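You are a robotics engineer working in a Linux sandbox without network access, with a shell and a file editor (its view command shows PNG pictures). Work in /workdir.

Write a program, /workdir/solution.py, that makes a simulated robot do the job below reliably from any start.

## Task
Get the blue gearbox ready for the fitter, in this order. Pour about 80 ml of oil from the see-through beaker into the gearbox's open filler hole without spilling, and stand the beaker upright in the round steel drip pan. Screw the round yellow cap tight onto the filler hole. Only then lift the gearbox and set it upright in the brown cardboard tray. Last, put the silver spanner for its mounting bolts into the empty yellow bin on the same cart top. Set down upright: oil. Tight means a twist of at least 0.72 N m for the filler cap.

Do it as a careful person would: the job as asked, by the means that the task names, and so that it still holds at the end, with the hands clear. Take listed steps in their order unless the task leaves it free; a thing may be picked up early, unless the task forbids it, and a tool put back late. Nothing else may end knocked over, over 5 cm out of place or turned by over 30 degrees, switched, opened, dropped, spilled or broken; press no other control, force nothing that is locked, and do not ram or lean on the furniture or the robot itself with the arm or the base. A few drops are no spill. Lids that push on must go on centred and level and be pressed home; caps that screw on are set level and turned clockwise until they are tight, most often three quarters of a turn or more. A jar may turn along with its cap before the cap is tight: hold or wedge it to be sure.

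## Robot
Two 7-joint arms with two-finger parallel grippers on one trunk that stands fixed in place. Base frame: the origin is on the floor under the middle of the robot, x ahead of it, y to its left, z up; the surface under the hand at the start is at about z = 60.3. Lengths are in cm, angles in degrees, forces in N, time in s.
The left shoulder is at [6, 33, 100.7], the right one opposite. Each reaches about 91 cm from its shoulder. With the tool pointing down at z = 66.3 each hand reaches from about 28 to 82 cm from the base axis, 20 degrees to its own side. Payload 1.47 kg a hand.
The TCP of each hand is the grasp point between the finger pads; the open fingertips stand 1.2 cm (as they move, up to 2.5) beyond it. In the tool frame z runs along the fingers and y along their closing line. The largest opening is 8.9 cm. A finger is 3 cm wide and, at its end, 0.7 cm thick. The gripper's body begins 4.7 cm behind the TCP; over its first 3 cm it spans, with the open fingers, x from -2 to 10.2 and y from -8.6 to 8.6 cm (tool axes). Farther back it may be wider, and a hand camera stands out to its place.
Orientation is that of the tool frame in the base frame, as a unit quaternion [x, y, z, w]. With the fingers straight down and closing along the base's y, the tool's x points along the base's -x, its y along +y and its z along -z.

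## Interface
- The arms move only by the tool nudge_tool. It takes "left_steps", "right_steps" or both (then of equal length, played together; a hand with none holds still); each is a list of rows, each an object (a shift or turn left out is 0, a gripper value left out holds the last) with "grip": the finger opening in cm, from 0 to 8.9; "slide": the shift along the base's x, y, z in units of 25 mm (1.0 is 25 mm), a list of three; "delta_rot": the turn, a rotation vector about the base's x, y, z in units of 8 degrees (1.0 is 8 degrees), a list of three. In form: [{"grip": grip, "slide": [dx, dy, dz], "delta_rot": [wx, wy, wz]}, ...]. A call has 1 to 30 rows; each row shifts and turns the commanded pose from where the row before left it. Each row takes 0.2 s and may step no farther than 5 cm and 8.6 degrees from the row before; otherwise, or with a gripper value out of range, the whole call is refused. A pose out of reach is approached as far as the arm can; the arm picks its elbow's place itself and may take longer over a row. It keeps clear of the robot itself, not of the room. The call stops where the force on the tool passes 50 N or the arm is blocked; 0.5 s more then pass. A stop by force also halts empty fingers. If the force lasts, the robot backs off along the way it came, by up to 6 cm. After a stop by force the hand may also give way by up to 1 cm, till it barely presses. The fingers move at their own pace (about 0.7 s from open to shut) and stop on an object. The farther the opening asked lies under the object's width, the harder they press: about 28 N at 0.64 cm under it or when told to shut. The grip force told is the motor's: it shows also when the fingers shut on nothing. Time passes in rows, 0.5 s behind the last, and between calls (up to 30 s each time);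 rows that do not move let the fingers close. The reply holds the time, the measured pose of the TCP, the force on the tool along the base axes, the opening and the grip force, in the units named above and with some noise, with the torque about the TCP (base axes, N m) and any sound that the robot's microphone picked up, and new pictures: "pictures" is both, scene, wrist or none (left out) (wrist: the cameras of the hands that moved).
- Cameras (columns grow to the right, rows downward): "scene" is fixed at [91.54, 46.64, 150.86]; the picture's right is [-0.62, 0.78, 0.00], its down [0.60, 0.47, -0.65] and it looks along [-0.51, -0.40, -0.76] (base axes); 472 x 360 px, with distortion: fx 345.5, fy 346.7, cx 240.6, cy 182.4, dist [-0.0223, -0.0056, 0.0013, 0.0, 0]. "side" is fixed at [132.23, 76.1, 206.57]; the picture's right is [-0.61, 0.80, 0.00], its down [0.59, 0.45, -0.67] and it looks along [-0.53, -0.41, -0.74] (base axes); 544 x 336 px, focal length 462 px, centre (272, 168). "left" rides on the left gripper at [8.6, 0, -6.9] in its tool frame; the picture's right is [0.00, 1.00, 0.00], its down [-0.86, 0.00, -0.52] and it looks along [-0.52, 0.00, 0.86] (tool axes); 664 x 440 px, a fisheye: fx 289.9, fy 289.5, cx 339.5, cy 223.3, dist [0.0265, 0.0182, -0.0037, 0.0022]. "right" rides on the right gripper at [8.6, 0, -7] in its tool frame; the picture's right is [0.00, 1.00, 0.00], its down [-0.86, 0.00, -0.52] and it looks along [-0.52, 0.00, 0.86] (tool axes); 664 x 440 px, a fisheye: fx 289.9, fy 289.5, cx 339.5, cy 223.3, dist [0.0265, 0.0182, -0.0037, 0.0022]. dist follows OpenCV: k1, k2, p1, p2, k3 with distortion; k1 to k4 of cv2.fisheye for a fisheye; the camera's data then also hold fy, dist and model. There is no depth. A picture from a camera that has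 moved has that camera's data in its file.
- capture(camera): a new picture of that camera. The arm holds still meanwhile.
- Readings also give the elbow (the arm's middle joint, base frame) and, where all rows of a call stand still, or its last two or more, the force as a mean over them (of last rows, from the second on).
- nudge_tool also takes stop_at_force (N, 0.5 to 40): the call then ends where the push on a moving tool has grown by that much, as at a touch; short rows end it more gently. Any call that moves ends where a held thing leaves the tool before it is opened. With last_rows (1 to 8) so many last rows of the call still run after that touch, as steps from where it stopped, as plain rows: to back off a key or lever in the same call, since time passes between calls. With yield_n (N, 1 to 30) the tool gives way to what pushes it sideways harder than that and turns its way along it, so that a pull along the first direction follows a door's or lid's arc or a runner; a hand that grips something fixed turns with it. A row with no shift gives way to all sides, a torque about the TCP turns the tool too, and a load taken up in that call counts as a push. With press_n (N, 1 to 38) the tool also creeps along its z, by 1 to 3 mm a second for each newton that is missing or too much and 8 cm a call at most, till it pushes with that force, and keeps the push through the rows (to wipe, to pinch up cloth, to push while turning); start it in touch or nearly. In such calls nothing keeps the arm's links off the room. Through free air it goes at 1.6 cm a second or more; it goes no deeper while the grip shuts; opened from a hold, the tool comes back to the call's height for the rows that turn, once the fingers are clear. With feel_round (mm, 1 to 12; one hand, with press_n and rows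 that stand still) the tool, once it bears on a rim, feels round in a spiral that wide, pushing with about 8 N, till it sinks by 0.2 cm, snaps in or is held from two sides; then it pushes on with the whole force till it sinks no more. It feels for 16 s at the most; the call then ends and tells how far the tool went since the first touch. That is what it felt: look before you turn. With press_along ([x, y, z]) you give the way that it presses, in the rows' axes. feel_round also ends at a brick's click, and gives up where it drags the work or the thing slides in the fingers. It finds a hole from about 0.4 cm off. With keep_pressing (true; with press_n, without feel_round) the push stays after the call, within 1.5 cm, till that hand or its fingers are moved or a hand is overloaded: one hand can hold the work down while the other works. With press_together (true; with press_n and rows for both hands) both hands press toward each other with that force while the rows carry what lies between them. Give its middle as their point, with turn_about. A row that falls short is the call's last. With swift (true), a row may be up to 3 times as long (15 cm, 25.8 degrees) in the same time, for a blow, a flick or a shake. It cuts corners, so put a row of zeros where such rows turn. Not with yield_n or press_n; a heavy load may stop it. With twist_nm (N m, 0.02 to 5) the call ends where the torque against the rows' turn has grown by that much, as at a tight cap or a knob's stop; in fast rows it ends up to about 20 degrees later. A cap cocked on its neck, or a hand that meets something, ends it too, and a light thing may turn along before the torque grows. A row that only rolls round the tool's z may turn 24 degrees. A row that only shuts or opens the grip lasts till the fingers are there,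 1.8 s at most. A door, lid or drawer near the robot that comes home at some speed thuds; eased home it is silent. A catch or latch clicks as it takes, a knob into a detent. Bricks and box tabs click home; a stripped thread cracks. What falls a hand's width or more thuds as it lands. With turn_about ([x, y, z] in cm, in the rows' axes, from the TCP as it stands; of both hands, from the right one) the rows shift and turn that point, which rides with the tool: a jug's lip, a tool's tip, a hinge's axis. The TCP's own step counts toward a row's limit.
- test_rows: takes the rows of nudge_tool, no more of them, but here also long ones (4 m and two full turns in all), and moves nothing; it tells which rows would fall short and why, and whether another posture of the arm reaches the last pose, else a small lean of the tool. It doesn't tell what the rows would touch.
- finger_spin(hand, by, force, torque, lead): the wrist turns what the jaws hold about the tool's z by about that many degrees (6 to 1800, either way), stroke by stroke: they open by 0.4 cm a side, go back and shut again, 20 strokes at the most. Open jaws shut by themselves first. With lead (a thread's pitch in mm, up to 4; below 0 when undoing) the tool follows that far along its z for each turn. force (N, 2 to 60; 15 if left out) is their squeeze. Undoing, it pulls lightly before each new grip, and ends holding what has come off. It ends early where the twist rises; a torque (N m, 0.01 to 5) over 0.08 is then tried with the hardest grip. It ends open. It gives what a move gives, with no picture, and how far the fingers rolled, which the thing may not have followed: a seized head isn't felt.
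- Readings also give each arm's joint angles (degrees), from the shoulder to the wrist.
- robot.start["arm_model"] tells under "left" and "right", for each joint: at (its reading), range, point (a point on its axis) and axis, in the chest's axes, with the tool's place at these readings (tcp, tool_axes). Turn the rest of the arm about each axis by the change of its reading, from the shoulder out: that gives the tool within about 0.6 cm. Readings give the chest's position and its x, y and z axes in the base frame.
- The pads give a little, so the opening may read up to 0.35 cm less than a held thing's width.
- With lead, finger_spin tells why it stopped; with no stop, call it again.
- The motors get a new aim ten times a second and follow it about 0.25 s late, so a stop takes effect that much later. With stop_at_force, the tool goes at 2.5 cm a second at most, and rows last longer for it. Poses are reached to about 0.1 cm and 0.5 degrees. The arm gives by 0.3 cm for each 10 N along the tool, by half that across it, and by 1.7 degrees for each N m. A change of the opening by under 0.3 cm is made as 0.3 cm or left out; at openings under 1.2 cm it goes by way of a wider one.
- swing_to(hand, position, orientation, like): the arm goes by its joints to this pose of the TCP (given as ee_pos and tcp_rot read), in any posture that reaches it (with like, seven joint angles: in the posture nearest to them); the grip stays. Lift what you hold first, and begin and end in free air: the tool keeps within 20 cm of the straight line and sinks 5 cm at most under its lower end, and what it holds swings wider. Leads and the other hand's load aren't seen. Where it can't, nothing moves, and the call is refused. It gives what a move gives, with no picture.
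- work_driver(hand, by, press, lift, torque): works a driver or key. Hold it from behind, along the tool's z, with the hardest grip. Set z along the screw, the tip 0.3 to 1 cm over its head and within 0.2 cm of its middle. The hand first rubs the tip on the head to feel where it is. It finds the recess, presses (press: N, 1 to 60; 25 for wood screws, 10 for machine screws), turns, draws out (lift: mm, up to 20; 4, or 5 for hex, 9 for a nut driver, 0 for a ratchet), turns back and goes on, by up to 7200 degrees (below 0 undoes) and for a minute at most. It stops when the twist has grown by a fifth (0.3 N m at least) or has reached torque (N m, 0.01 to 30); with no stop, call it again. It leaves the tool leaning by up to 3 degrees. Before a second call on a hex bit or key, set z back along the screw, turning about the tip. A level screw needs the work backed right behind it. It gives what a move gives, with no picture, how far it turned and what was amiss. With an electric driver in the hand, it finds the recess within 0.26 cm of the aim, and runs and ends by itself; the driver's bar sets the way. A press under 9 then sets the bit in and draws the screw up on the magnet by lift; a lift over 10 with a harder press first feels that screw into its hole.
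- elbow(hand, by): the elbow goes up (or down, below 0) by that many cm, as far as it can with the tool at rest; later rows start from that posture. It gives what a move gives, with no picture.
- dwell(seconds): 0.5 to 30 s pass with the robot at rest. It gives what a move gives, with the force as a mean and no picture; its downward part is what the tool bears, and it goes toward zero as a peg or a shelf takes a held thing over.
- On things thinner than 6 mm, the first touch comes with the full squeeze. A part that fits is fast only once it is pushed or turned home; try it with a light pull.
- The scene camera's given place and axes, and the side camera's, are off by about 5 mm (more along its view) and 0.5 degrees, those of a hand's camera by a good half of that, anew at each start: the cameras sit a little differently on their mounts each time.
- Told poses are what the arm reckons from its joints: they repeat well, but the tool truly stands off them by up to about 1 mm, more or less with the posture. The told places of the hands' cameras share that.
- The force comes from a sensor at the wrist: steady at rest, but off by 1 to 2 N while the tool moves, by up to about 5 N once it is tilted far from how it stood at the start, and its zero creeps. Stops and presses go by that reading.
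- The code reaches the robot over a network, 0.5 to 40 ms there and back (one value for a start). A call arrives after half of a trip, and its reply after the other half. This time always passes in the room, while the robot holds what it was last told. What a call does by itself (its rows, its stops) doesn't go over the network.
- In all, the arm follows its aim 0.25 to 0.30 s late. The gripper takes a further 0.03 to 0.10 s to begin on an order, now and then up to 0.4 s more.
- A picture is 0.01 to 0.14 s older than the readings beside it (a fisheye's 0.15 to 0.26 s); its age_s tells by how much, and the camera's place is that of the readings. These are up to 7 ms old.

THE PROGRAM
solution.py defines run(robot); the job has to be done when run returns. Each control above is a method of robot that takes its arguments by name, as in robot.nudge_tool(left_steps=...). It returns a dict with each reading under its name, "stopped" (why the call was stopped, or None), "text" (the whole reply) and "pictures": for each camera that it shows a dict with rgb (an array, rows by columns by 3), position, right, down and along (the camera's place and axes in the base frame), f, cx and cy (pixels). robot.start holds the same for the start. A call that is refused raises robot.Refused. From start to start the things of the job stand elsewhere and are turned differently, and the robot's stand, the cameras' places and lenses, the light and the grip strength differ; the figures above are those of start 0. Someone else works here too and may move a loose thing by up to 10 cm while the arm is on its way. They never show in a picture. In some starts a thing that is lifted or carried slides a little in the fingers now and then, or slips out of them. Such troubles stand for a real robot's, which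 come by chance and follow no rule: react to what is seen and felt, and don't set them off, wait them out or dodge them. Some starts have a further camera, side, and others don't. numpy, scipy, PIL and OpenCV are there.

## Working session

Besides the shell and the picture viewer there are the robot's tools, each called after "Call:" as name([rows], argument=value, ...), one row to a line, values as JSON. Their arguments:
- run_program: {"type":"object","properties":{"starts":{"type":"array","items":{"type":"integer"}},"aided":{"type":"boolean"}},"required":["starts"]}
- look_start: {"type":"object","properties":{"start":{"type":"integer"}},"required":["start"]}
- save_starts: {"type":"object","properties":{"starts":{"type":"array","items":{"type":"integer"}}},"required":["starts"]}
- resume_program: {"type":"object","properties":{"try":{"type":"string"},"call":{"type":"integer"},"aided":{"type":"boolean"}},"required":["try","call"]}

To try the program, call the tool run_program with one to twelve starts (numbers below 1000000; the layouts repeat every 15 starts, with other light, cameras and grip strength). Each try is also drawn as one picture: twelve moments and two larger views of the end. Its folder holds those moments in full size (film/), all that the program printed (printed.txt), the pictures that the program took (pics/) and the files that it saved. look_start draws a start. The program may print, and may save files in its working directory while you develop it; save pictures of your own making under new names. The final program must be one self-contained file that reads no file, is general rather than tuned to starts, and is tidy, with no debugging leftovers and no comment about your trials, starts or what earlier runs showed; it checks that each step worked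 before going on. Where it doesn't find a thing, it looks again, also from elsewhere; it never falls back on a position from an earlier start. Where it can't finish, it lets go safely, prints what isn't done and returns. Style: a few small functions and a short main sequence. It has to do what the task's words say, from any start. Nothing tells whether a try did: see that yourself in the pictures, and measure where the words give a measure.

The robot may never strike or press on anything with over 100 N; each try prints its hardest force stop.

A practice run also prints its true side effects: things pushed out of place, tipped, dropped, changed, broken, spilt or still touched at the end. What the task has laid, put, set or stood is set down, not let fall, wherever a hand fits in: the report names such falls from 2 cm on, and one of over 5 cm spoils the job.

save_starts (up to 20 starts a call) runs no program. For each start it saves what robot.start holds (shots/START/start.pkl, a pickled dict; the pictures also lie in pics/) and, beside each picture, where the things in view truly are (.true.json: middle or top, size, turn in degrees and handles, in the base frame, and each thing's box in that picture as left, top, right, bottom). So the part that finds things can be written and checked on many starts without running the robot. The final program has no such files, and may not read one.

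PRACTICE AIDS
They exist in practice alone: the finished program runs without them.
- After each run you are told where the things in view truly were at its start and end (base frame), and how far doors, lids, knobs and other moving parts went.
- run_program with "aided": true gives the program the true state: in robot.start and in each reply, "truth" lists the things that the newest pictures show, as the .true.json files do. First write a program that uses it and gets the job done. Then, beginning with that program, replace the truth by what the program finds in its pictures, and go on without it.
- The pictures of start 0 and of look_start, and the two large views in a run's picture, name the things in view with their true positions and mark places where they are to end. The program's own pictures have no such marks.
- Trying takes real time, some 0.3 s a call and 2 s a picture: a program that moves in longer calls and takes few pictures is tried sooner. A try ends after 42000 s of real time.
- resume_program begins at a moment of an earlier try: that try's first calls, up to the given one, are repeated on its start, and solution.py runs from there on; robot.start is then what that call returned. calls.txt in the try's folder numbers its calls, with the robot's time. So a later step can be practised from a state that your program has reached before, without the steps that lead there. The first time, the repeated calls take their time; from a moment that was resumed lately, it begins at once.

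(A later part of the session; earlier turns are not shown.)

```bash
cd /workdir; cat dev/e4.py dev/e5.py; cut -c1-230 runs/006_start0/printed.txt; echo; cut -c1-230 runs/007_start0/printed.txt
```

```text
def run(robot):
    R=Arm(robot,'right'); L=Arm(robot,'left')
    g=np.array([29.76,-5.76,72.06]); cap=np.array([50,-20.4,61.9])
    L.swing([56,30,84],-90,0)
    R.swing([56,2,96],90,100); R.say()
    for gr in (8.9,6.4,3.0,1.2):
        L.grip(gr); L.go(hold=2); R.pic()
    L.say(); L.go(None,0,0,hold=2); R.pic(); L.say()
    L.grip(8.9); L.go(hold=2); R.pic()
    L.go([45,40,92],0,0)
    R.swing([50,-20.4,85],-60,0); R.say()
    R.go([50,-20.4,66],hold=2); R.pic()
    R.grip(6.4); R.go([56,-26,64]); R.go([56,-26,61],step=.2,stop_at_force=3); R.say('touch 6.4'); R.go([56,-26,64])
    R.grip(8.9); R.go([56,-26,61],step=.2,stop_at_force=3); R.say('touch 8.9'); R.go([56,-26,64])
    R.grip(1.2); R.go([56,-26,61],step=.2,stop_at_force=3); R.say('touch 1.2'); R.go([56,-26,66])
    R.grip(8.0)
    R.go([50,-20.4,66]); R.go([50,-20.4,62.6],step=1,hold=2); R.pic()
    R.grip(5.5); R.say('cap'); R.pic()
    R.go([50,-20.4,78],hold=2); R.say(); R.pic()
    R.go([g[0],g[1],78],190,hold=2); R.say(); R.pic()
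    R.go([g[0],g[1],74.9],step=1,hold=2); R.say(); R.pic()
    R.go([g[0],g[1],71.5],step=.2,stop_at_force=5); R.say('touch'); R.pic()
    R.rows([{'slide':[0,0,0]}]*6,press_n=10); R.say('pressed'); R.pic()
    for i in range(11):
        R.rows([{'delta_rot':[0,0,-5/8]}]*6,press_n=20,twist_nm=0.9); R.say(i)
        if i%3==2 or R.r['stopped']: R.pic()
        if R.r['stopped']: break
    print(R.r['text'])
    R.pic()
def run(robot):
    R=Arm(robot,'right'); L=Arm(robot,'left'); R.yaw=-140; R.tilt=0
    g=np.array([29.76,-5.76,72.06])
    R.go(R.p+[0,0,.3]); R.grip(7.6); R.say('open')
    R.go([g[0],g[1],72.8],150,turn=20,hold=2); R.say('back')
    R.grip(0.0); R.say('grip'); R.pic()
    R.rows([{'slide':[0,0,0]}]*6,press_n=25); R.say('pressed')
    for i in range(40):
        big=abs(R.get('torque')[2])<0.15
        R.rows([{'delta_rot':[0,0,(-4 if big else -1)/8]}]*3,press_n=25,keep_pressing=True); R.say(i)
        if R.r['stopped'] or R.get('torque')[2]>1.05: break
    R.pic()
    R.rows([{'delta_rot':[0,0,1/8]}]*2); R.say('relax')
    R.yaw=Rot.from_matrix(R.R).as_euler('ZYX',degrees=True)[0]
    R.go(R.p+[0,0,.7]); R.say('unload'); R.grip(8.0); R.pic()
    R.go([g[0],g[1],72.5],hold=2); R.grip(0); R.say('grip'); R.pic()
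    R.go([g[0],g[1],76],step=.7,hold=4); R.say('lift'); R.pic()
    R.go([g[0],g[1],86],step=1.5,hold=4); R.say('lift'); R.pic()
    R.r=robot.dwell(seconds=10); R.say(); R.pic()
    R.go([55,-10,86],R.yaw-60,step=2,turn=4,hold=4); R.say(); R.pic()
    R.go([g[0],g[1],86],R.yaw+60,step=2,turn=4,hold=4); R.say(); R.pic()
    R.go([g[0],g[1],74.5],step=1.5); R.go([g[0],g[1],72],step=.2,stop_at_force=8); R.say('down'); R.pic()
    R.grip(8.9); R.go([g[0],g[1],85])
 right t 5.5 [56.01  2.   96.  ] [-90.9  -79.96   1.07] F [2.6, 0.6, 0.7] T [-0.08, -0.12, 0.41] w 8.88 0.0 q [-47.2, 84.3, 80.8, 114.1, 41.8, 31.5, -130.6]
 left t 14.1 [56.03 29.97 84.01] [ -90.08   -0.16 -180.  ] F [0.0, 0.0, 0.2] T [-0.01, 0.01, 0.0] w 1.2 0.0 q [-3.6, 15.6, 7.3, 119.7, -2.6, 44.9, -84.8]
 left t 17.7 [56.02 29.97 84.  ] [ -0.12   0.46 179.77] F [0.0, 0.2, 0.3] T [-0.03, 0.01, 0.0] w 1.2 0.0 q [7.0, 15.8, -3.7, 119.3, 1.8, 45.4, 2.0]
 right t 26.7 [ 50.02 -20.42  85.03] [-60.    -0.16 179.96] F [0.1, -0.2, 0.0] T [0.03, 0.0, 0.0] w 8.88 0.0 q [14.6, 7.3, 1.4, 129.0, -0.3, 43.7, 76.2]
   NOTE stopped in row 11 (right hand): the force on the tool changed by as much as was asked; the commanded pose now lies on the row's line, as far along as the tool got
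touch 6.4 right t 33.8 [ 56.05 -25.98  62.26] [ -59.9    0.  -180. ] F [0.3, -0.3, 0.5] T [0.06, 0.03, -0.01] w 6.4 0.0 q [7.5, 46.5, 0.4, 115.2, -0.9, 18.2, 68.6]
   NOTE stopped in row 16 (right hand): the force on the tool changed by as much as was asked; the commanded pose now lies on the row's line, as far along as the tool got
touch 8.9 right t 39.3 [ 56.03 -26.04  61.47] [ -59.9    0.  -180. ] F [-0.1, -0.4, 0.2] T [0.05, 0.0, 0.0] w 8.88 0.0 q [7.7, 47.8, 0.2, 114.7, -0.6, 17.5, 68.3]
   NOTE stopped in row 8 (right hand): the force on the tool changed by as much as was asked; the commanded pose now lies on the row's line, as far along as the tool got
touch 1.2 right t 43.7 [ 56.02 -25.99  62.76] [ -59.9    0.  -180. ] F [0.1, 0.0, 0.2] T [0.0, 0.01, 0.0] w 1.16 0.0 q [7.9, 45.7, 0.1, 115.7, -0.3, 18.7, 68.1]
cap right t 50.5 [ 50.04 -20.36  62.59] [ -59.9     0.41 -179.97] F [0.2, 0.1, 0.3] T [-0.01, 0.02, 0.0] w 6.32 27.5 q [15.8, 41.7, 0.2, 126.0, 1.2, 12.5, 74.7]
 right t 52.5 [ 49.96 -20.4   77.96] [ -59.9    -0.1  -179.94] F [0.2, -0.4, 0.0] T [0.06, 0.03, 0.0] w 6.32 27.7 q [17.8, 16.2, -1.7, 131.4, 0.7, 32.4, 75.4]
 right t 61.3 [29.87 -5.65 77.94] [-170.37    0.   -180.  ] F [-0.2, -0.1, 0.2] T [0.02, -0.04, -0.01] w 6.32 26.7 q [12.4, 2.8, 36.0, 151.1, -3.7, 26.6, -138.0]
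 right t 63.0 [29.67 -5.77 74.86] [-169.9    0.  -180. ] F [0.0, -0.1, 0.4] T [0.02, 0.0, 0.0] w 6.32 26.5 q [14.2, 9.8, 32.2, 151.2, -14.6, 21.0, -130.4]
   NOTE stopped in row 8 (right hand): the force on the tool changed by as much as was asked; the commanded pose now lies on the row's line, as far along as the tool got
touch right t 65.2 [29.65 -5.78 73.63] [-169.9    -0.11  179.99] F [-1.3, 1.2, -0.4] T [-0.08, -0.12, 0.02] w 6.32 25.9 q [15.8, 12.7, 29.5, 150.8, -19.1, 19.1, -127.2]
pressed right t 67.0 [29.65 -5.78 73.62] [-169.79   -0.24 -179.91] F [-6.2, -1.8, 10.2] T [-0.1, -0.07, -0.05] w 6.32 26.3 q [15.8, 12.8, 29.6, 150.7, -19.2, 19.3, -127.2]
0 right t 68.8 [29.67 -5.7  73.53] [ 160.3     0.04 -179.77] F [-6.5, -3.5, 19.1] T [-0.04, 0.1, 0.04] w 6.32 26.5 q [22.0, 12.3, 24.1, 150.8, -15.9, 18.8, -99.6]
1 right t 70.5 [29.72 -5.65 73.51] [ 130.1     0.05 -179.9 ] F [-6.2, -3.2, 17.1] T [-0.04, 0.15, 0.05] w 6.32 26.9 q [28.0, 11.9, 18.7, 150.8, -12.4, 18.5, -71.9]
2 right t 72.3 [29.8  -5.63 73.46] [ 100.3     0.07 -179.91] F [-5.9, -3.2, 18.9] T [-0.12, 0.17, 0.04] w 6.32 26.9 q [33.7, 11.7, 13.6, 150.8, -8.8, 18.1, -44.9]
3 right t 74.1 [29.85 -5.61 73.41] [ 70.3   -0.09 179.93] F [-4.0, -2.4, 17.3] T [-0.11, 0.15, 0.06] w 6.32 26.9 q [39.6, 11.6, 8.3, 150.9, -5.2, 17.7, -17.7]
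4 right t 75.8 [29.91 -5.66 73.4 ] [ 39.99  -0.28 179.77] F [-3.3, -4.2, 19.6] T [-0.14, 0.15, 0.06] w 6.32 26.8 q [46.0, 11.5, 2.4, 151.1, -2.3, 17.3, 10.5]
5 right t 77.6 [29.96 -5.74 73.37] [ 10.21  -0.44 179.73] F [-1.5, -6.6, 19.8] T [-0.13, 0.19, 0.06] w 6.32 26.7 q [52.4, 11.5, -3.3, 151.1, 0.9, 17.3, 38.1]
6 right t 79.6 [29.96 -5.81 73.29] [-20.28  -0.25 179.93] F [-2.2, -8.2, 19.4] T [-0.12, 0.11, 0.07] w 6.32 26.7 q [58.2, 11.7, -8.6, 151.0, 5.2, 17.5, 65.2]
7 right t 81.3 [29.93 -5.89 73.26] [-50.16  -0.3  179.89] F [-1.9, -8.0, 19.6] T [-0.14, 0.12, 0.08] w 6.32 27.1 q [64.5, 12.0, -14.1, 151.0, 8.7, 17.7, 92.5]
8 right t 83.1 [29.86 -5.95 73.23] [-80.18  -0.07 179.91] F [-3.4, -9.2, 21.0] T [-0.08, 0.09, 0.06] w 6.32 26.7 q [70.4, 12.4, -19.2, 150.9, 13.2, 17.9, 119.1]
9 right t 84.9 [29.78 -5.93 73.17] [-109.79   -0.09  179.93] F [-5.9, -8.3, 20.2] T [-0.01, -0.02, 0.07] w 6.32 27.0 q [76.4, 13.1, -24.4, 150.8, 17.7, 18.2, 145.5]
10 right t 86.7 [29.7  -5.89 73.16] [-139.87   -0.15 -179.93] F [-6.7, -6.9, 21.0] T [-0.08, -0.01, 0.07] w 6.32 26.6 q [82.8, 14.0, -29.8, 150.6, 22.3, 18.6, 172.4]
clock: 86.7
left_ee_pos: [44.94, 40.04, 92.0]
left_tcp_rot: [1.0, 0.003, 0.002, -0.001]
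left_force: [0.4, 0.0, 0.4]
left_torque: [-0.01, 0.06, 0.0]
left_gripper_width: 8.84
left_grasp_force: 0.0
left_joint angles: [0.1, -11.0, -10.0, 136.8, -2.4, 53.8, -8.0]
left_elbow: [5.49, 33.91, 130.4]
right_ee_pos: [29.7, -5.89, 73.16]
right_tcp_rot: [-0.343, 0.939, -0.001, -0.001]
right_force: [-6.7, -6.9, 21.0]
right_torque: [-0.08, -0.01, 0.07]
right_gripper_width: 6.32
right_grasp_force: 26.6
right_joint angles: [82.8, 14.0, -29.8, 150.6, 22.3, 18.6, 172.4]
right_elbow: [10.0, -21.9, 127.99]
right joints allow a turn about the tool's z of: [30.0, -360.0]
chest position: [-0.02, -0.0, 100.7]
chest axes: [[1.0, 0.0, 0.0004], [0.0, 1.0, 0.0001], [-0.0004, -0.0001, 1.0]]

open right t 89.2 [29.7  -5.87 73.14] [-140.01   -0.04 -179.89] F [0.2, -0.2, -0.2] T [0.03, 0.04, 0.01] w 7.6 0.1 q [83.0, 13.9, -29.9, 150.7, 22.1, 18.5, 172.7]
back right t 93.2 [29.76 -5.61 72.52] [149.84   0.19 179.83] F [-0.1, -0.5, 0.5] T [0.06, -0.01, 0.01] w 7.6 0.1 q [23.2, 14.6, 22.1, 150.4, -19.7, 16.7, -86.2]
grip right t 94.9 [29.73 -5.7  72.53] [ 149.84    0.06 -179.78] F [-2.0, -2.3, 1.6] T [0.06, 0.0, -0.01] w 6.36 28.1 q [23.1, 14.6, 22.3, 150.3, -19.5, 17.2, -86.3]
pressed right t 96.7 [29.73 -5.69 72.51] [ 149.73    0.2  -179.7 ] F [-7.2, -8.5, 23.7] T [-0.16, 0.16, -0.08] w 6.36 28.2 q [23.2, 14.7, 22.2, 150.1, -19.8, 17.5, -86.0]
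0 right t 97.9 [29.74 -5.68 72.49] [ 139.04    0.23 -179.72] F [-5.6, -8.4, 22.4] T [-0.35, 0.18, 0.52] w 6.36 28.1 q [25.4, 14.5, 20.3, 150.2, -17.9, 17.2, -76.7]
1 right t 99.0 [29.75 -5.66 72.46] [ 136.21    0.45 -179.81] F [-5.3, -8.8, 22.3] T [-0.27, 0.26, 0.64] w 6.36 27.6 q [26.5, 14.5, 19.4, 150.3, -17.9, 17.0, -73.7]
2 right t 100.3 [29.78 -5.63 72.41] [ 133.33    0.15 -179.94] F [-5.0, -7.7, 21.7] T [-0.3, 0.11, 0.67] w 6.32 27.9 q [27.0, 14.6, 18.9, 150.3, -17.4, 16.7, -71.4]
3 right t 101.5 [29.82 -5.62 72.32] [130.31   0.1  179.95] F [-4.7, -8.4, 24.0] T [-0.15, 0.13, 0.76] w 6.32 27.1 q [27.6, 14.7, 18.2, 150.3, -17.1, 16.2, -68.7]
4 right t 102.6 [29.82 -5.52 72.27] [127.18   0.05 179.85] F [-3.6, -8.5, 23.2] T [-0.04, 0.2, 0.72] w 6.32 26.6 q [28.4, 14.9, 17.5, 150.2, -16.6, 16.1, -65.8]
5 right t 103.8 [29.83 -5.49 72.22] [124.82   0.35 179.69] F [-5.8, -7.2, 25.3] T [-0.19, 0.11, 0.88] w 6.32 27.0 q [29.6, 14.9, 16.5, 150.2, -17.0, 15.9, -63.0]
6 right t 105.0 [29.89 -5.46 72.12] [121.85   0.13 179.53] F [-4.5, -5.2, 23.5] T [-0.16, 0.19, 0.86] w 6.36 27.5 q [30.0, 15.1, 16.1, 150.2, -16.2, 15.5, -60.7]
7 right t 106.1 [29.94 -5.41 72.05] [118.5    0.2  179.88] F [-3.8, -5.8, 23.7] T [-0.16, 0.23, 0.7] w 6.36 27.5 q [30.8, 15.3, 15.4, 149.8, -15.6, 15.9, -57.8]
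8 right t 107.3 [30.02 -5.34 72.03] [115.58   0.26 179.97] F [-2.3, -5.3, 25.4] T [-0.19, 0.41, 0.81] w 6.36 27.0 q [31.5, 15.5, 14.8, 149.5, -15.1, 16.2, -55.3]
9 right t 108.4 [30.04 -5.35 72.02] [112.68   0.03 179.84] F [-1.0, -5.1, 25.4] T [-0.3, 0.57, 0.89] w 6.36 28.1 q [31.7, 15.4, 14.5, 149.6, -14.3, 15.9, -53.1]
10 right t 109.6 [30.06 -5.32 72.02] [109.38  -0.16 179.97] F [-1.8, -4.3, 24.1] T [-0.21, 0.33, 0.8] w 6.36 27.8 q [32.2, 15.4, 14.2, 149.7, -13.3, 15.7, -50.7]
11 right t 110.8 [30.07 -5.29 72.04] [106.51   0.   180.  ] F [-1.8, -3.9, 24.4] T [-0.24, 0.35, 0.78] w 6.36 27.8 q [33.1, 15.4, 13.4, 149.6, -13.0, 15.8, -48.0]
12 right t 111.9 [30.07 -5.28 72.03] [103.32  -0.16 179.98] F [-1.8, -4.6, 24.0] T [-0.15, 0.4, 0.76] w 6.36 28.5 q [33.6, 15.4, 13.0, 149.6, -12.1, 15.6, -45.5]
13 right t 113.1 [30.07 -5.23 72.  ] [100.39  -0.16 179.99] F [-0.4, -3.3, 22.8] T [-0.19, 0.37, 0.66] w 6.36 27.0 q [34.4, 15.4, 12.3, 149.6, -11.7, 15.6, -42.9]
14 right t 114.3 [30.07 -5.22 72.  ] [ 97.22  -0.16 179.99] F [-2.3, -1.4, 22.1] T [-0.14, 0.22, 0.6] w 6.36 28.1 q [35.3, 15.4, 11.6, 149.5, -11.1, 15.7, -40.0]
15 right t 115.4 [30.08 -5.21 71.99] [ 94.21  -0.16 179.99] F [-0.5, -3.4, 23.2] T [-0.18, 0.42, 0.58] w 6.36 27.9 q [35.9, 15.4, 11.1, 149.6, -10.4, 15.5, -37.5]
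16 right t 116.6 [30.09 -5.21 71.98] [ 91.62   0.   180.  ] F [-0.3, -4.5, 25.6] T [-0.18, 0.51, 0.78] w 6.32 27.8 q [36.8, 15.3, 10.3, 149.5, -10.2, 15.6, -35.0]
17 right t 117.8 [30.1  -5.2  72.01] [ 88.7   -0.49 179.84] F [-0.9, -2.8, 23.3] T [-0.01, 0.51, 0.85] w 6.32 26.9 q [37.1, 15.2, 10.1, 149.8, -9.3, 15.0, -32.9]
18 right t 118.9 [30.11 -5.21 72.02] [ 85.7   -0.33 179.85] F [-1.3, -4.0, 25.7] T [0.0, 0.58, 0.97] w 6.28 27.9 q [37.9, 15.2, 9.4, 149.7, -8.9, 15.1, -30.2]
19 right t 120.1 [30.11 -5.14 72.03] [ 83.03  -0.49 179.87] F [0.3, -3.3, 24.6] T [0.02, 0.54, 1.09] w 6.32 27.6 q [38.5, 15.1, 8.9, 149.8, -8.3, 14.9, -28.0]
relax right t 121.1 [30.11 -5.13 72.03] [ 83.03  -0.49 179.87] F [-1.3, -1.2, 21.6] T [0.11, 0.35, -0.02] w 6.32 27.8 q [38.5, 15.1, 8.9, 149.8, -8.2, 14.9, -28.0]
unload right t 121.8 [30.1  -5.14 72.04] [ 83.11  -0.5  179.87] F [2.7, 4.0, 4.9] T [0.17, 0.21, -0.01] w 6.32 27.0 q [38.6, 15.1, 8.9, 149.9, -8.2, 14.9, -28.0]
grip right t 125.9 [29.88 -6.22 72.39] [ 82.29   0.78 179.46] F [6.7, -3.2, 5.0] T [0.09, -0.08, -0.07] w 6.32 28.2 q [39.3, 13.3, 7.7, 151.2, -9.5, 16.1, -26.4]
lift right t 129.3 [29.31 -5.85 75.72] [  83.35    0.35 -179.53] F [-0.4, -0.4, -21.5] T [0.09, -0.13, -0.01] w 6.32 27.2 q [36.4, 6.3, 12.4, 151.7, -3.1, 22.9, -31.8]
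lift right t 132.9 [29.79 -5.73 85.97] [  83.19    0.26 -179.77] F [0.3, -0.3, -21.6] T [0.08, -0.07, 0.01] w 6.32 26.9 q [36.3, -11.0, 12.7, 147.7, 3.5, 43.5, -37.0]
 right t 143.4 [29.71 -5.7  86.05] [  83.35    0.26 -179.77] F [0.5, -0.2, -21.1] T [0.04, 0.01, 0.0] w 6.32 27.0 q [36.3, -11.1, 12.8, 147.6, 3.5, 43.6, -37.0]
 right t 148.7 [ 55.11 -10.1   86.04] [  23.07   -0.02 -179.89] F [0.2, 0.1, -21.5] T [-0.08, 0.02, 0.0] w 6.36 27.8 q [23.9, 20.3, 1.2, 108.8, -0.5, 50.9, 2.2]
 right t 153.9 [29.71 -5.69 86.01] [  82.71   -0.23 -179.74] F [-0.2, -0.3, -21.3] T [-0.02, -0.05, 0.0] w 6.36 28.3 q [34.7, -11.5, 14.4, 148.1, 4.5, 43.0, -37.1]
   NOTE stopped in row 12 (right hand): the force on the tool changed by as much as was asked; the commanded pose now lies on the row's line, as far along as the tool got
down right t 159.8 [29.75 -5.71 73.1 ] [  83.03    0.02 -179.68] F [0.1, 0.0, -21.3] T [0.0, -0.13, 0.0] w 6.36 27.5 q [34.2, 12.4, 13.0, 150.9, -8.5, 17.4, -27.9]
```

```bash
cd /workdir; grep -h "^pair\|  GB" runs/014_start{2,7,10,12}/printed.txt | cut -c1-220; grep -h "tighten_cap\|PLAN_T" runs/014_start4/printed.txt | cut -c1-300 | tail -22
```

```text
pair [224.  356.    8.8] 2.5833194003875173
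  GB [ 36.43 -11.9  -82.  ] 66.2 want [ 36.23 -11.9  -82.     0.  ] hands [array([   0.6,   -0.5,   -0.2, -358.9,   -0.8,    0.9]), array([  -0.1,    0.3,    0. , -362.2,   -1.2,   -0.6])]
  GB [ 36.33 -12.   -82.  ] 67.6 want [ 36.23 -11.9  -82.     2.  ] hands [array([   0.5,   -0.5,   -0.8, -359.1,   -1.8,    0.5]), array([  -0.3,    0.3,   -0.5, -362.7,   -2. ,   -0.2])]
  GB [ 36.33 -11.9  -82.  ] 73.6 want [ 36.23 -11.9  -82.     8.  ] hands [array([   0.5,   -0.4,   -0.8, -358.9,   -1.7,    0.5]), array([  -0.3,    0.4,   -0.5, -362.8,   -1.9,   -0.1])]
  GB [  39.62  -13.99 -122.  ] 73.1 want [  41.23  -13.9  -122.      8.  ] hands [array([  -1.7,   -0.7,   -1.1, -358.7,   -2.5,   -0. ]), array([  -1.7,    0.4,   -0.8, -362.7,   -2.1,    1. ])]
  GB [ 36.73 -11.9  -82.  ] 66.2 want [ 36.23 -11.9  -82.     0.  ] hands [array([   0.9,   -0.5,   -0.3, -359.2,   -1. ,    1. ]), array([   0.1,    0.3,    0.1, -363.2,   -1.2,   -0.2])]
  GB [ 35.78 -11.9  -80.  ] 66.2 want [ 36.23 -11.9  -82.     0.  ] hands [array([  -1.1,    1. ,   11.9, -360. ,    0.2,    0. ]), array([   0.1,   -1.6,   12. , -359.6,   -0.1,   -0.1])]
pair [268.  448.    8.8] 2.3423614741125824
  GB [  35.3    -3.98 -170.  ] 66.2 want [  35.3    -3.98 -170.      0.  ] hands [array([  -0. ,   -0.4,   -0.2, -359.7,   -0.7,   -0.4]), array([  -0.2,    0.3,   -0. , -360. ,   -1.2,    0.3])]
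  GB [  35.3    -3.78 -170.  ] 67.5 want [  35.3    -3.98 -170.      2.  ] hands [array([   0. ,   -0.2,   -1.1, -359.8,   -2.3,   -0.2]), array([  -0.2,    0.6,   -0.7, -360.5,   -2.1,    0.3])]
  GB [  35.4    -3.78 -170.  ] 73.5 want [  35.3    -3.98 -170.      8.  ] hands [array([   0. ,   -0.2,   -1.1, -359.7,   -2.3,   -0.3]), array([  -0.2,    0.6,   -0.7, -360.4,   -1.7,    0.4])]
  GB [ 38.77  -5.51 150.  ] 72.8 want [  40.3    -5.98 -210.      8.  ] hands [array([  -2. ,   -0.1,   -0.4, -359. ,   -1.2,   -0.1]), array([  -1.6,    0.7,   -1.4, -360.3,   -3.3,    0.2])]
  GB [  35.85   -3.9  -171.  ] 66.2 want [  35.3    -3.98 -170.      0.  ] hands [array([   0.4,   -0.4,   -0.1, -359.1,   -1.5,   -0.1]), array([   0.1,    0.4,    0.2, -361.7,   -1.4,    0.3])]
  GB [  35.3    -3.88 -170.  ] 66.2 want [  35.3    -3.98 -170.      0.  ] hands [array([  -0.2,    1.6,   12. , -360.2,    0.3,   -0.2]), array([   0.2,   -1.6,   11.9, -359.9,   -0.2,    0. ])]
pair [ 92.  224.    8.8] 3.0223283384320236
  GB [ 38.71 -20.97  55.  ] 66.2 want [ 38.51 -20.57  55.     0.  ] hands [array([   0.5,   -0.6,   -0.3, -359.3,   -0.3,    0.9]), array([  -0.1,    0.3,    0.1, -362.3,   -1.5,   -0.1])]
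  GB [ 38.65 -20.99  54.  ] 66.9 want [ 38.51 -20.57  55.     2.  ] hands [array([   0.4,   -0.5,   -1.6, -359.2,   -1.9,   -0.1]), array([  -0.2,    0.5,   -0.1, -362. ,   -1.4,   -1. ])]
  GB [ 38.75 -20.99  54.  ] 72.8 want [ 38.51 -20.57  55.     8.  ] hands [array([   0.5,   -0.5,   -1.7, -359.2,   -1.9,   -0.1]), array([  -0.2,    0.5,    0.1, -362.1,   -1.4,   -1.1])]
  GB [ 41.66 -23.2   13.  ] 71.9 want [ 43.51 -22.57  15.     8.  ] hands [array([  -1.7,   -0.7,   -2.1, -358.3,   -3. ,   -1.2]), array([  -1.5,    0.6,   -0.2, -362.8,   -1.1,   -0. ])]
  GB [ 39.29 -21.2   53.  ] 66.5 want [ 38.51 -20.57  55.     0.  ] hands [array([   0.9,   -0.7,    0.3, -359.2,   -1.2,    1.1]), array([   0.3,    0.3,    1.8, -362.9,   -1. ,   -0.7])]
  GB [ 37.85 -20.79  54.  ] 66.2 want [ 38.51 -20.57  55.     0.  ] hands [array([  -1.3,    0.8,   11.9, -360.1,   -0.3,   -0.4]), array([   0.2,   -1.5,   11.9, -359.5,    0.1,   -0.2])]
pair [228.  468.    8.8] 6.461274560909454
  GB [ 42.65 -21.84 179.  ] 66.2 want [ 42.35 -21.74 179.     0.  ] hands [array([   0.3,   -0.5,   -0.2, -722.1,   -0.7,   -0.8]), array([   0.1,    0.4,   -0.1, -718.5,   -1.1,    1. ])]
  GB [  42.95  -21.76 -179.  ] 67.4 want [ 42.35 -21.74 179.     2.  ] hands [array([   0.4,   -0.4,   -1.4, -721.7,   -1.9,    0.1]), array([   0.4,    0.6,   -0.6, -719. ,   -1.7,    0.3])]
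  GB [  43.05  -21.66 -179.  ] 73.4 want [ 42.35 -21.74 179.     8.  ] hands [array([   0.4,   -0.4,   -1.4, -721.7,   -1.7,    0.1]), array([   0.4,    0.6,   -0.5, -719.3,   -1.3,    0.3])]
  GB [  49.41  -23.68 -139.  ] 73.6 want [ 47.35 -23.74 219.     8.  ] hands [array([   2.2,   -0.5,   -1.8, -722. ,   -1.5,    0.2]), array([   1.4,    0.5,   -0.2, -719.7,   -1.6,    0.8])]
  GB [  43.15  -21.96 -179.  ] 66.2 want [ 42.35 -21.74 179.     0.  ] hands [array([   0.5,   -0.7,   -0.1, -721.3,   -0.8,   -0.7]), array([   0.6,    0.3,    0.3, -719.4,   -1.4,   -0.5])]
#58 t131 r2 trial/tighten_cap/approach/plan_tightening/grip  | L1 [34.3 1.4 69.3 -130.1 65.1 -30.1] F[1.2 -0.5 3.2] T[0.3 -0.32 -0.16] w8.0 g0.0 q[34 55 -14 104 62 89 -133]
   PLAN_TIGHTENING {'right': array([ 12.39,  -0.  ,  66.41, 180.  ,  65.  ,   0.  ]), 'left': array([  0. ,   0. ,  73.2, 320. ,   0. ,   0. ])}
#59 t133 r2 trial/tighten_cap/approach/travel/rise  | R4 [27.3 -6.4 86.3 100.3 0.1 -0.1] F[-0.5 0.4 0.3] T[-0.07 -0.08 -0.01] w5.0 g0.1 q[29 -17 23 152 10 44 -56]
#60 t136 r5 trial/tighten_cap/approach/travel  | R16 [36.9 -14.4 86.3 139.8 65.1 0.4] F[-0.5 0.5 0.4] T[-0.06 -0.09 0.01] w5.0 g0.1 q[20 25 -17 118 44 98 -158]
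#61 t138 r3 trial/tighten_cap/approach/travel/rise  | L6 [34.3 1.4 86.3 -129.9 65.0 -30.0] F[1.3 -0.4 2.9] T[0.26 -0.27 -0.15] w8.0 g0.0 q[36 30 -17 114 57 96 -120]
#62 t142 r5 trial/tighten_cap/approach/travel  | L18 [27.4 -6.4 86.3 -80.3 -0.0 -0.2] F[0.1 -0.1 0.3] T[0.03 0.01 0.0] w8.0 g0.1 q[64 4 -3 130 0 45 -19]
  FIND capped gearbox trial/tighten_cap/approach/relocate/find v15 z86 err [ 0.29 -0.23  0.96] sure 2.08 (0.6s)
#67 t150 r7 trial/tighten_cap/approach  | L14 [27.4 -6.4 83.2 -79.9 -0.0 -0.2] F[0.2 0.0 0.4] T[0.01 0.03 0.01] w8.0 g0.2 q[64 8 -2 132 1 40 -19] | R14 [36.9 -14.4 76.5 139.8 65.0 -0.1] F[-0.3 0.2 0.2] T[-0.02 -0.05 -0.01] w5.0 g0.1 q[20 39 -15 115 47 90 -166]
  REFINE capped gearbox trial/tighten_cap/approach/in_place/refine v17 z83 err [ 0.28 -0.27  1.39] share 0.82
#72 t155 r4 trial/tighten_cap/approach  | L7 [27.4 -6.4 78.1 -80.0 -0.3 0.2] F[0.3 0.0 0.3] T[-0.01 0.04 0.01] w8.0 g0.0 q[67 15 -6 133 2 32 -20] | R7 [36.8 -14.4 71.5 140.4 65.1 0.0] F[0.2 -0.2 0.0] T[0.02 0.01 0.0] w5.0 g0.0 q[18 47 -13 111 48 87 -169]
  REFINE capped gearbox trial/tighten_cap/approach/in_place/refine v19 z78 err [ 0.33 -0.33  0.32] share 0.75
#77 t160 r4 trial/tighten_cap/approach  | L7 [27.4 -6.5 73.3 -80.0 -0.1 -0.2] F[0.3 0.1 0.4] T[-0.01 0.04 0.02] w8.0 g0.1 q[66 22 -4 133 4 25 -21] | R7 [36.8 -14.4 66.3 139.8 65.0 -0.0] F[-0.4 0.5 -0.1] T[0.0 -0.02 0.01] w5.0 g0.0 q[17 55 -12 107 50 84 -172]
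  REFINE capped gearbox trial/tighten_cap/approach/in_place/refine v21 z73 err [ 0.26 -0.27  0.69] share 0.53
#82 t163 r1 trial/tighten_cap/approach  | L1 [27.4 -6.4 73.2 -80.0 0.4 0.0] F[0.1 0.0 0.5] T[-0.01 0.03 0.0] w8.0 g0.0 q[66 22 -4 134 4 24 -21] | R1 [36.8 -14.4 66.4 139.8 65.0 -0.0] F[-0.6 0.5 -0.1] T[-0.01 -0.04 0.0] w5.0 g0.0 q[18 55 -12 107 50 84 -172]
#83 t164 r2 trial/tighten_cap/grip  | R1 [36.9 -14.4 66.4 140.2 65.1 -0.1] F[0.4 1.7 0.6] T[-0.06 -0.1 -0.14] w1.8 g27.8 q[18 55 -12 107 50 84 -172]
#84 t166 r4 trial/tighten_cap/grip  | L1 [27.4 -6.3 73.2 -79.9 0.4 0.2] F[0.3 -0.3 0.6] T[0.04 0.06 0.01] w6.4 g28.0 q[66 22 -4 134 4 24 -21]
#85 t167 r3 trial/tighten_cap  | L3 [27.4 -6.3 73.2 -83.2 0.3 0.3] F[1.9 2.0 1.2] T[0.02 -0.08 0.88] w6.4 g28.1 q[65 22 -4 134 3 24 -24]
#86 t168 r3 trial/tighten_cap  | L3 [27.4 -6.3 73.2 -84.6 0.2 0.5] F[1.6 2.0 0.4] T[-0.04 -0.24 0.91] w6.4 g27.9 q[65 22 -4 134 2 24 -24]
#87 t169 r2 trial/tighten_cap/grip  | L1 [27.4 -6.4 73.2 -86.6 0.5 0.1] F[0.1 -0.2 0.5] T[0.03 0.01 0.01] w8.0 g0.0 q[64 22 -3 134 2 24 -27]
#88 t170 r1 trial/tighten_cap/grip  | R1 [36.9 -14.3 66.4 139.9 65.2 -0.0] F[0.3 0.4 -0.1] T[-0.01 0.02 0.06] w4.96 g0.0 q[18 55 -12 107 50 84 -172]
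#89 t172 r2 trial/tighten_cap/rise  | L5 [27.4 -6.3 86.3 -86.6 0.5 0.1] F[0.2 -0.2 0.8] T[0.04 0.02 0.01] w8.0 g0.0 q[64 4 -2 131 0 45 -25]
#90 t174 r2 trial/tighten_cap/rise  | R7 [36.8 -14.3 86.3 139.9 65.0 0.0] F[-0.1 0.5 0.0] T[-0.01 0.0 0.04] w4.96 g0.0 q[20 25 -17 118 44 98 -158]
```

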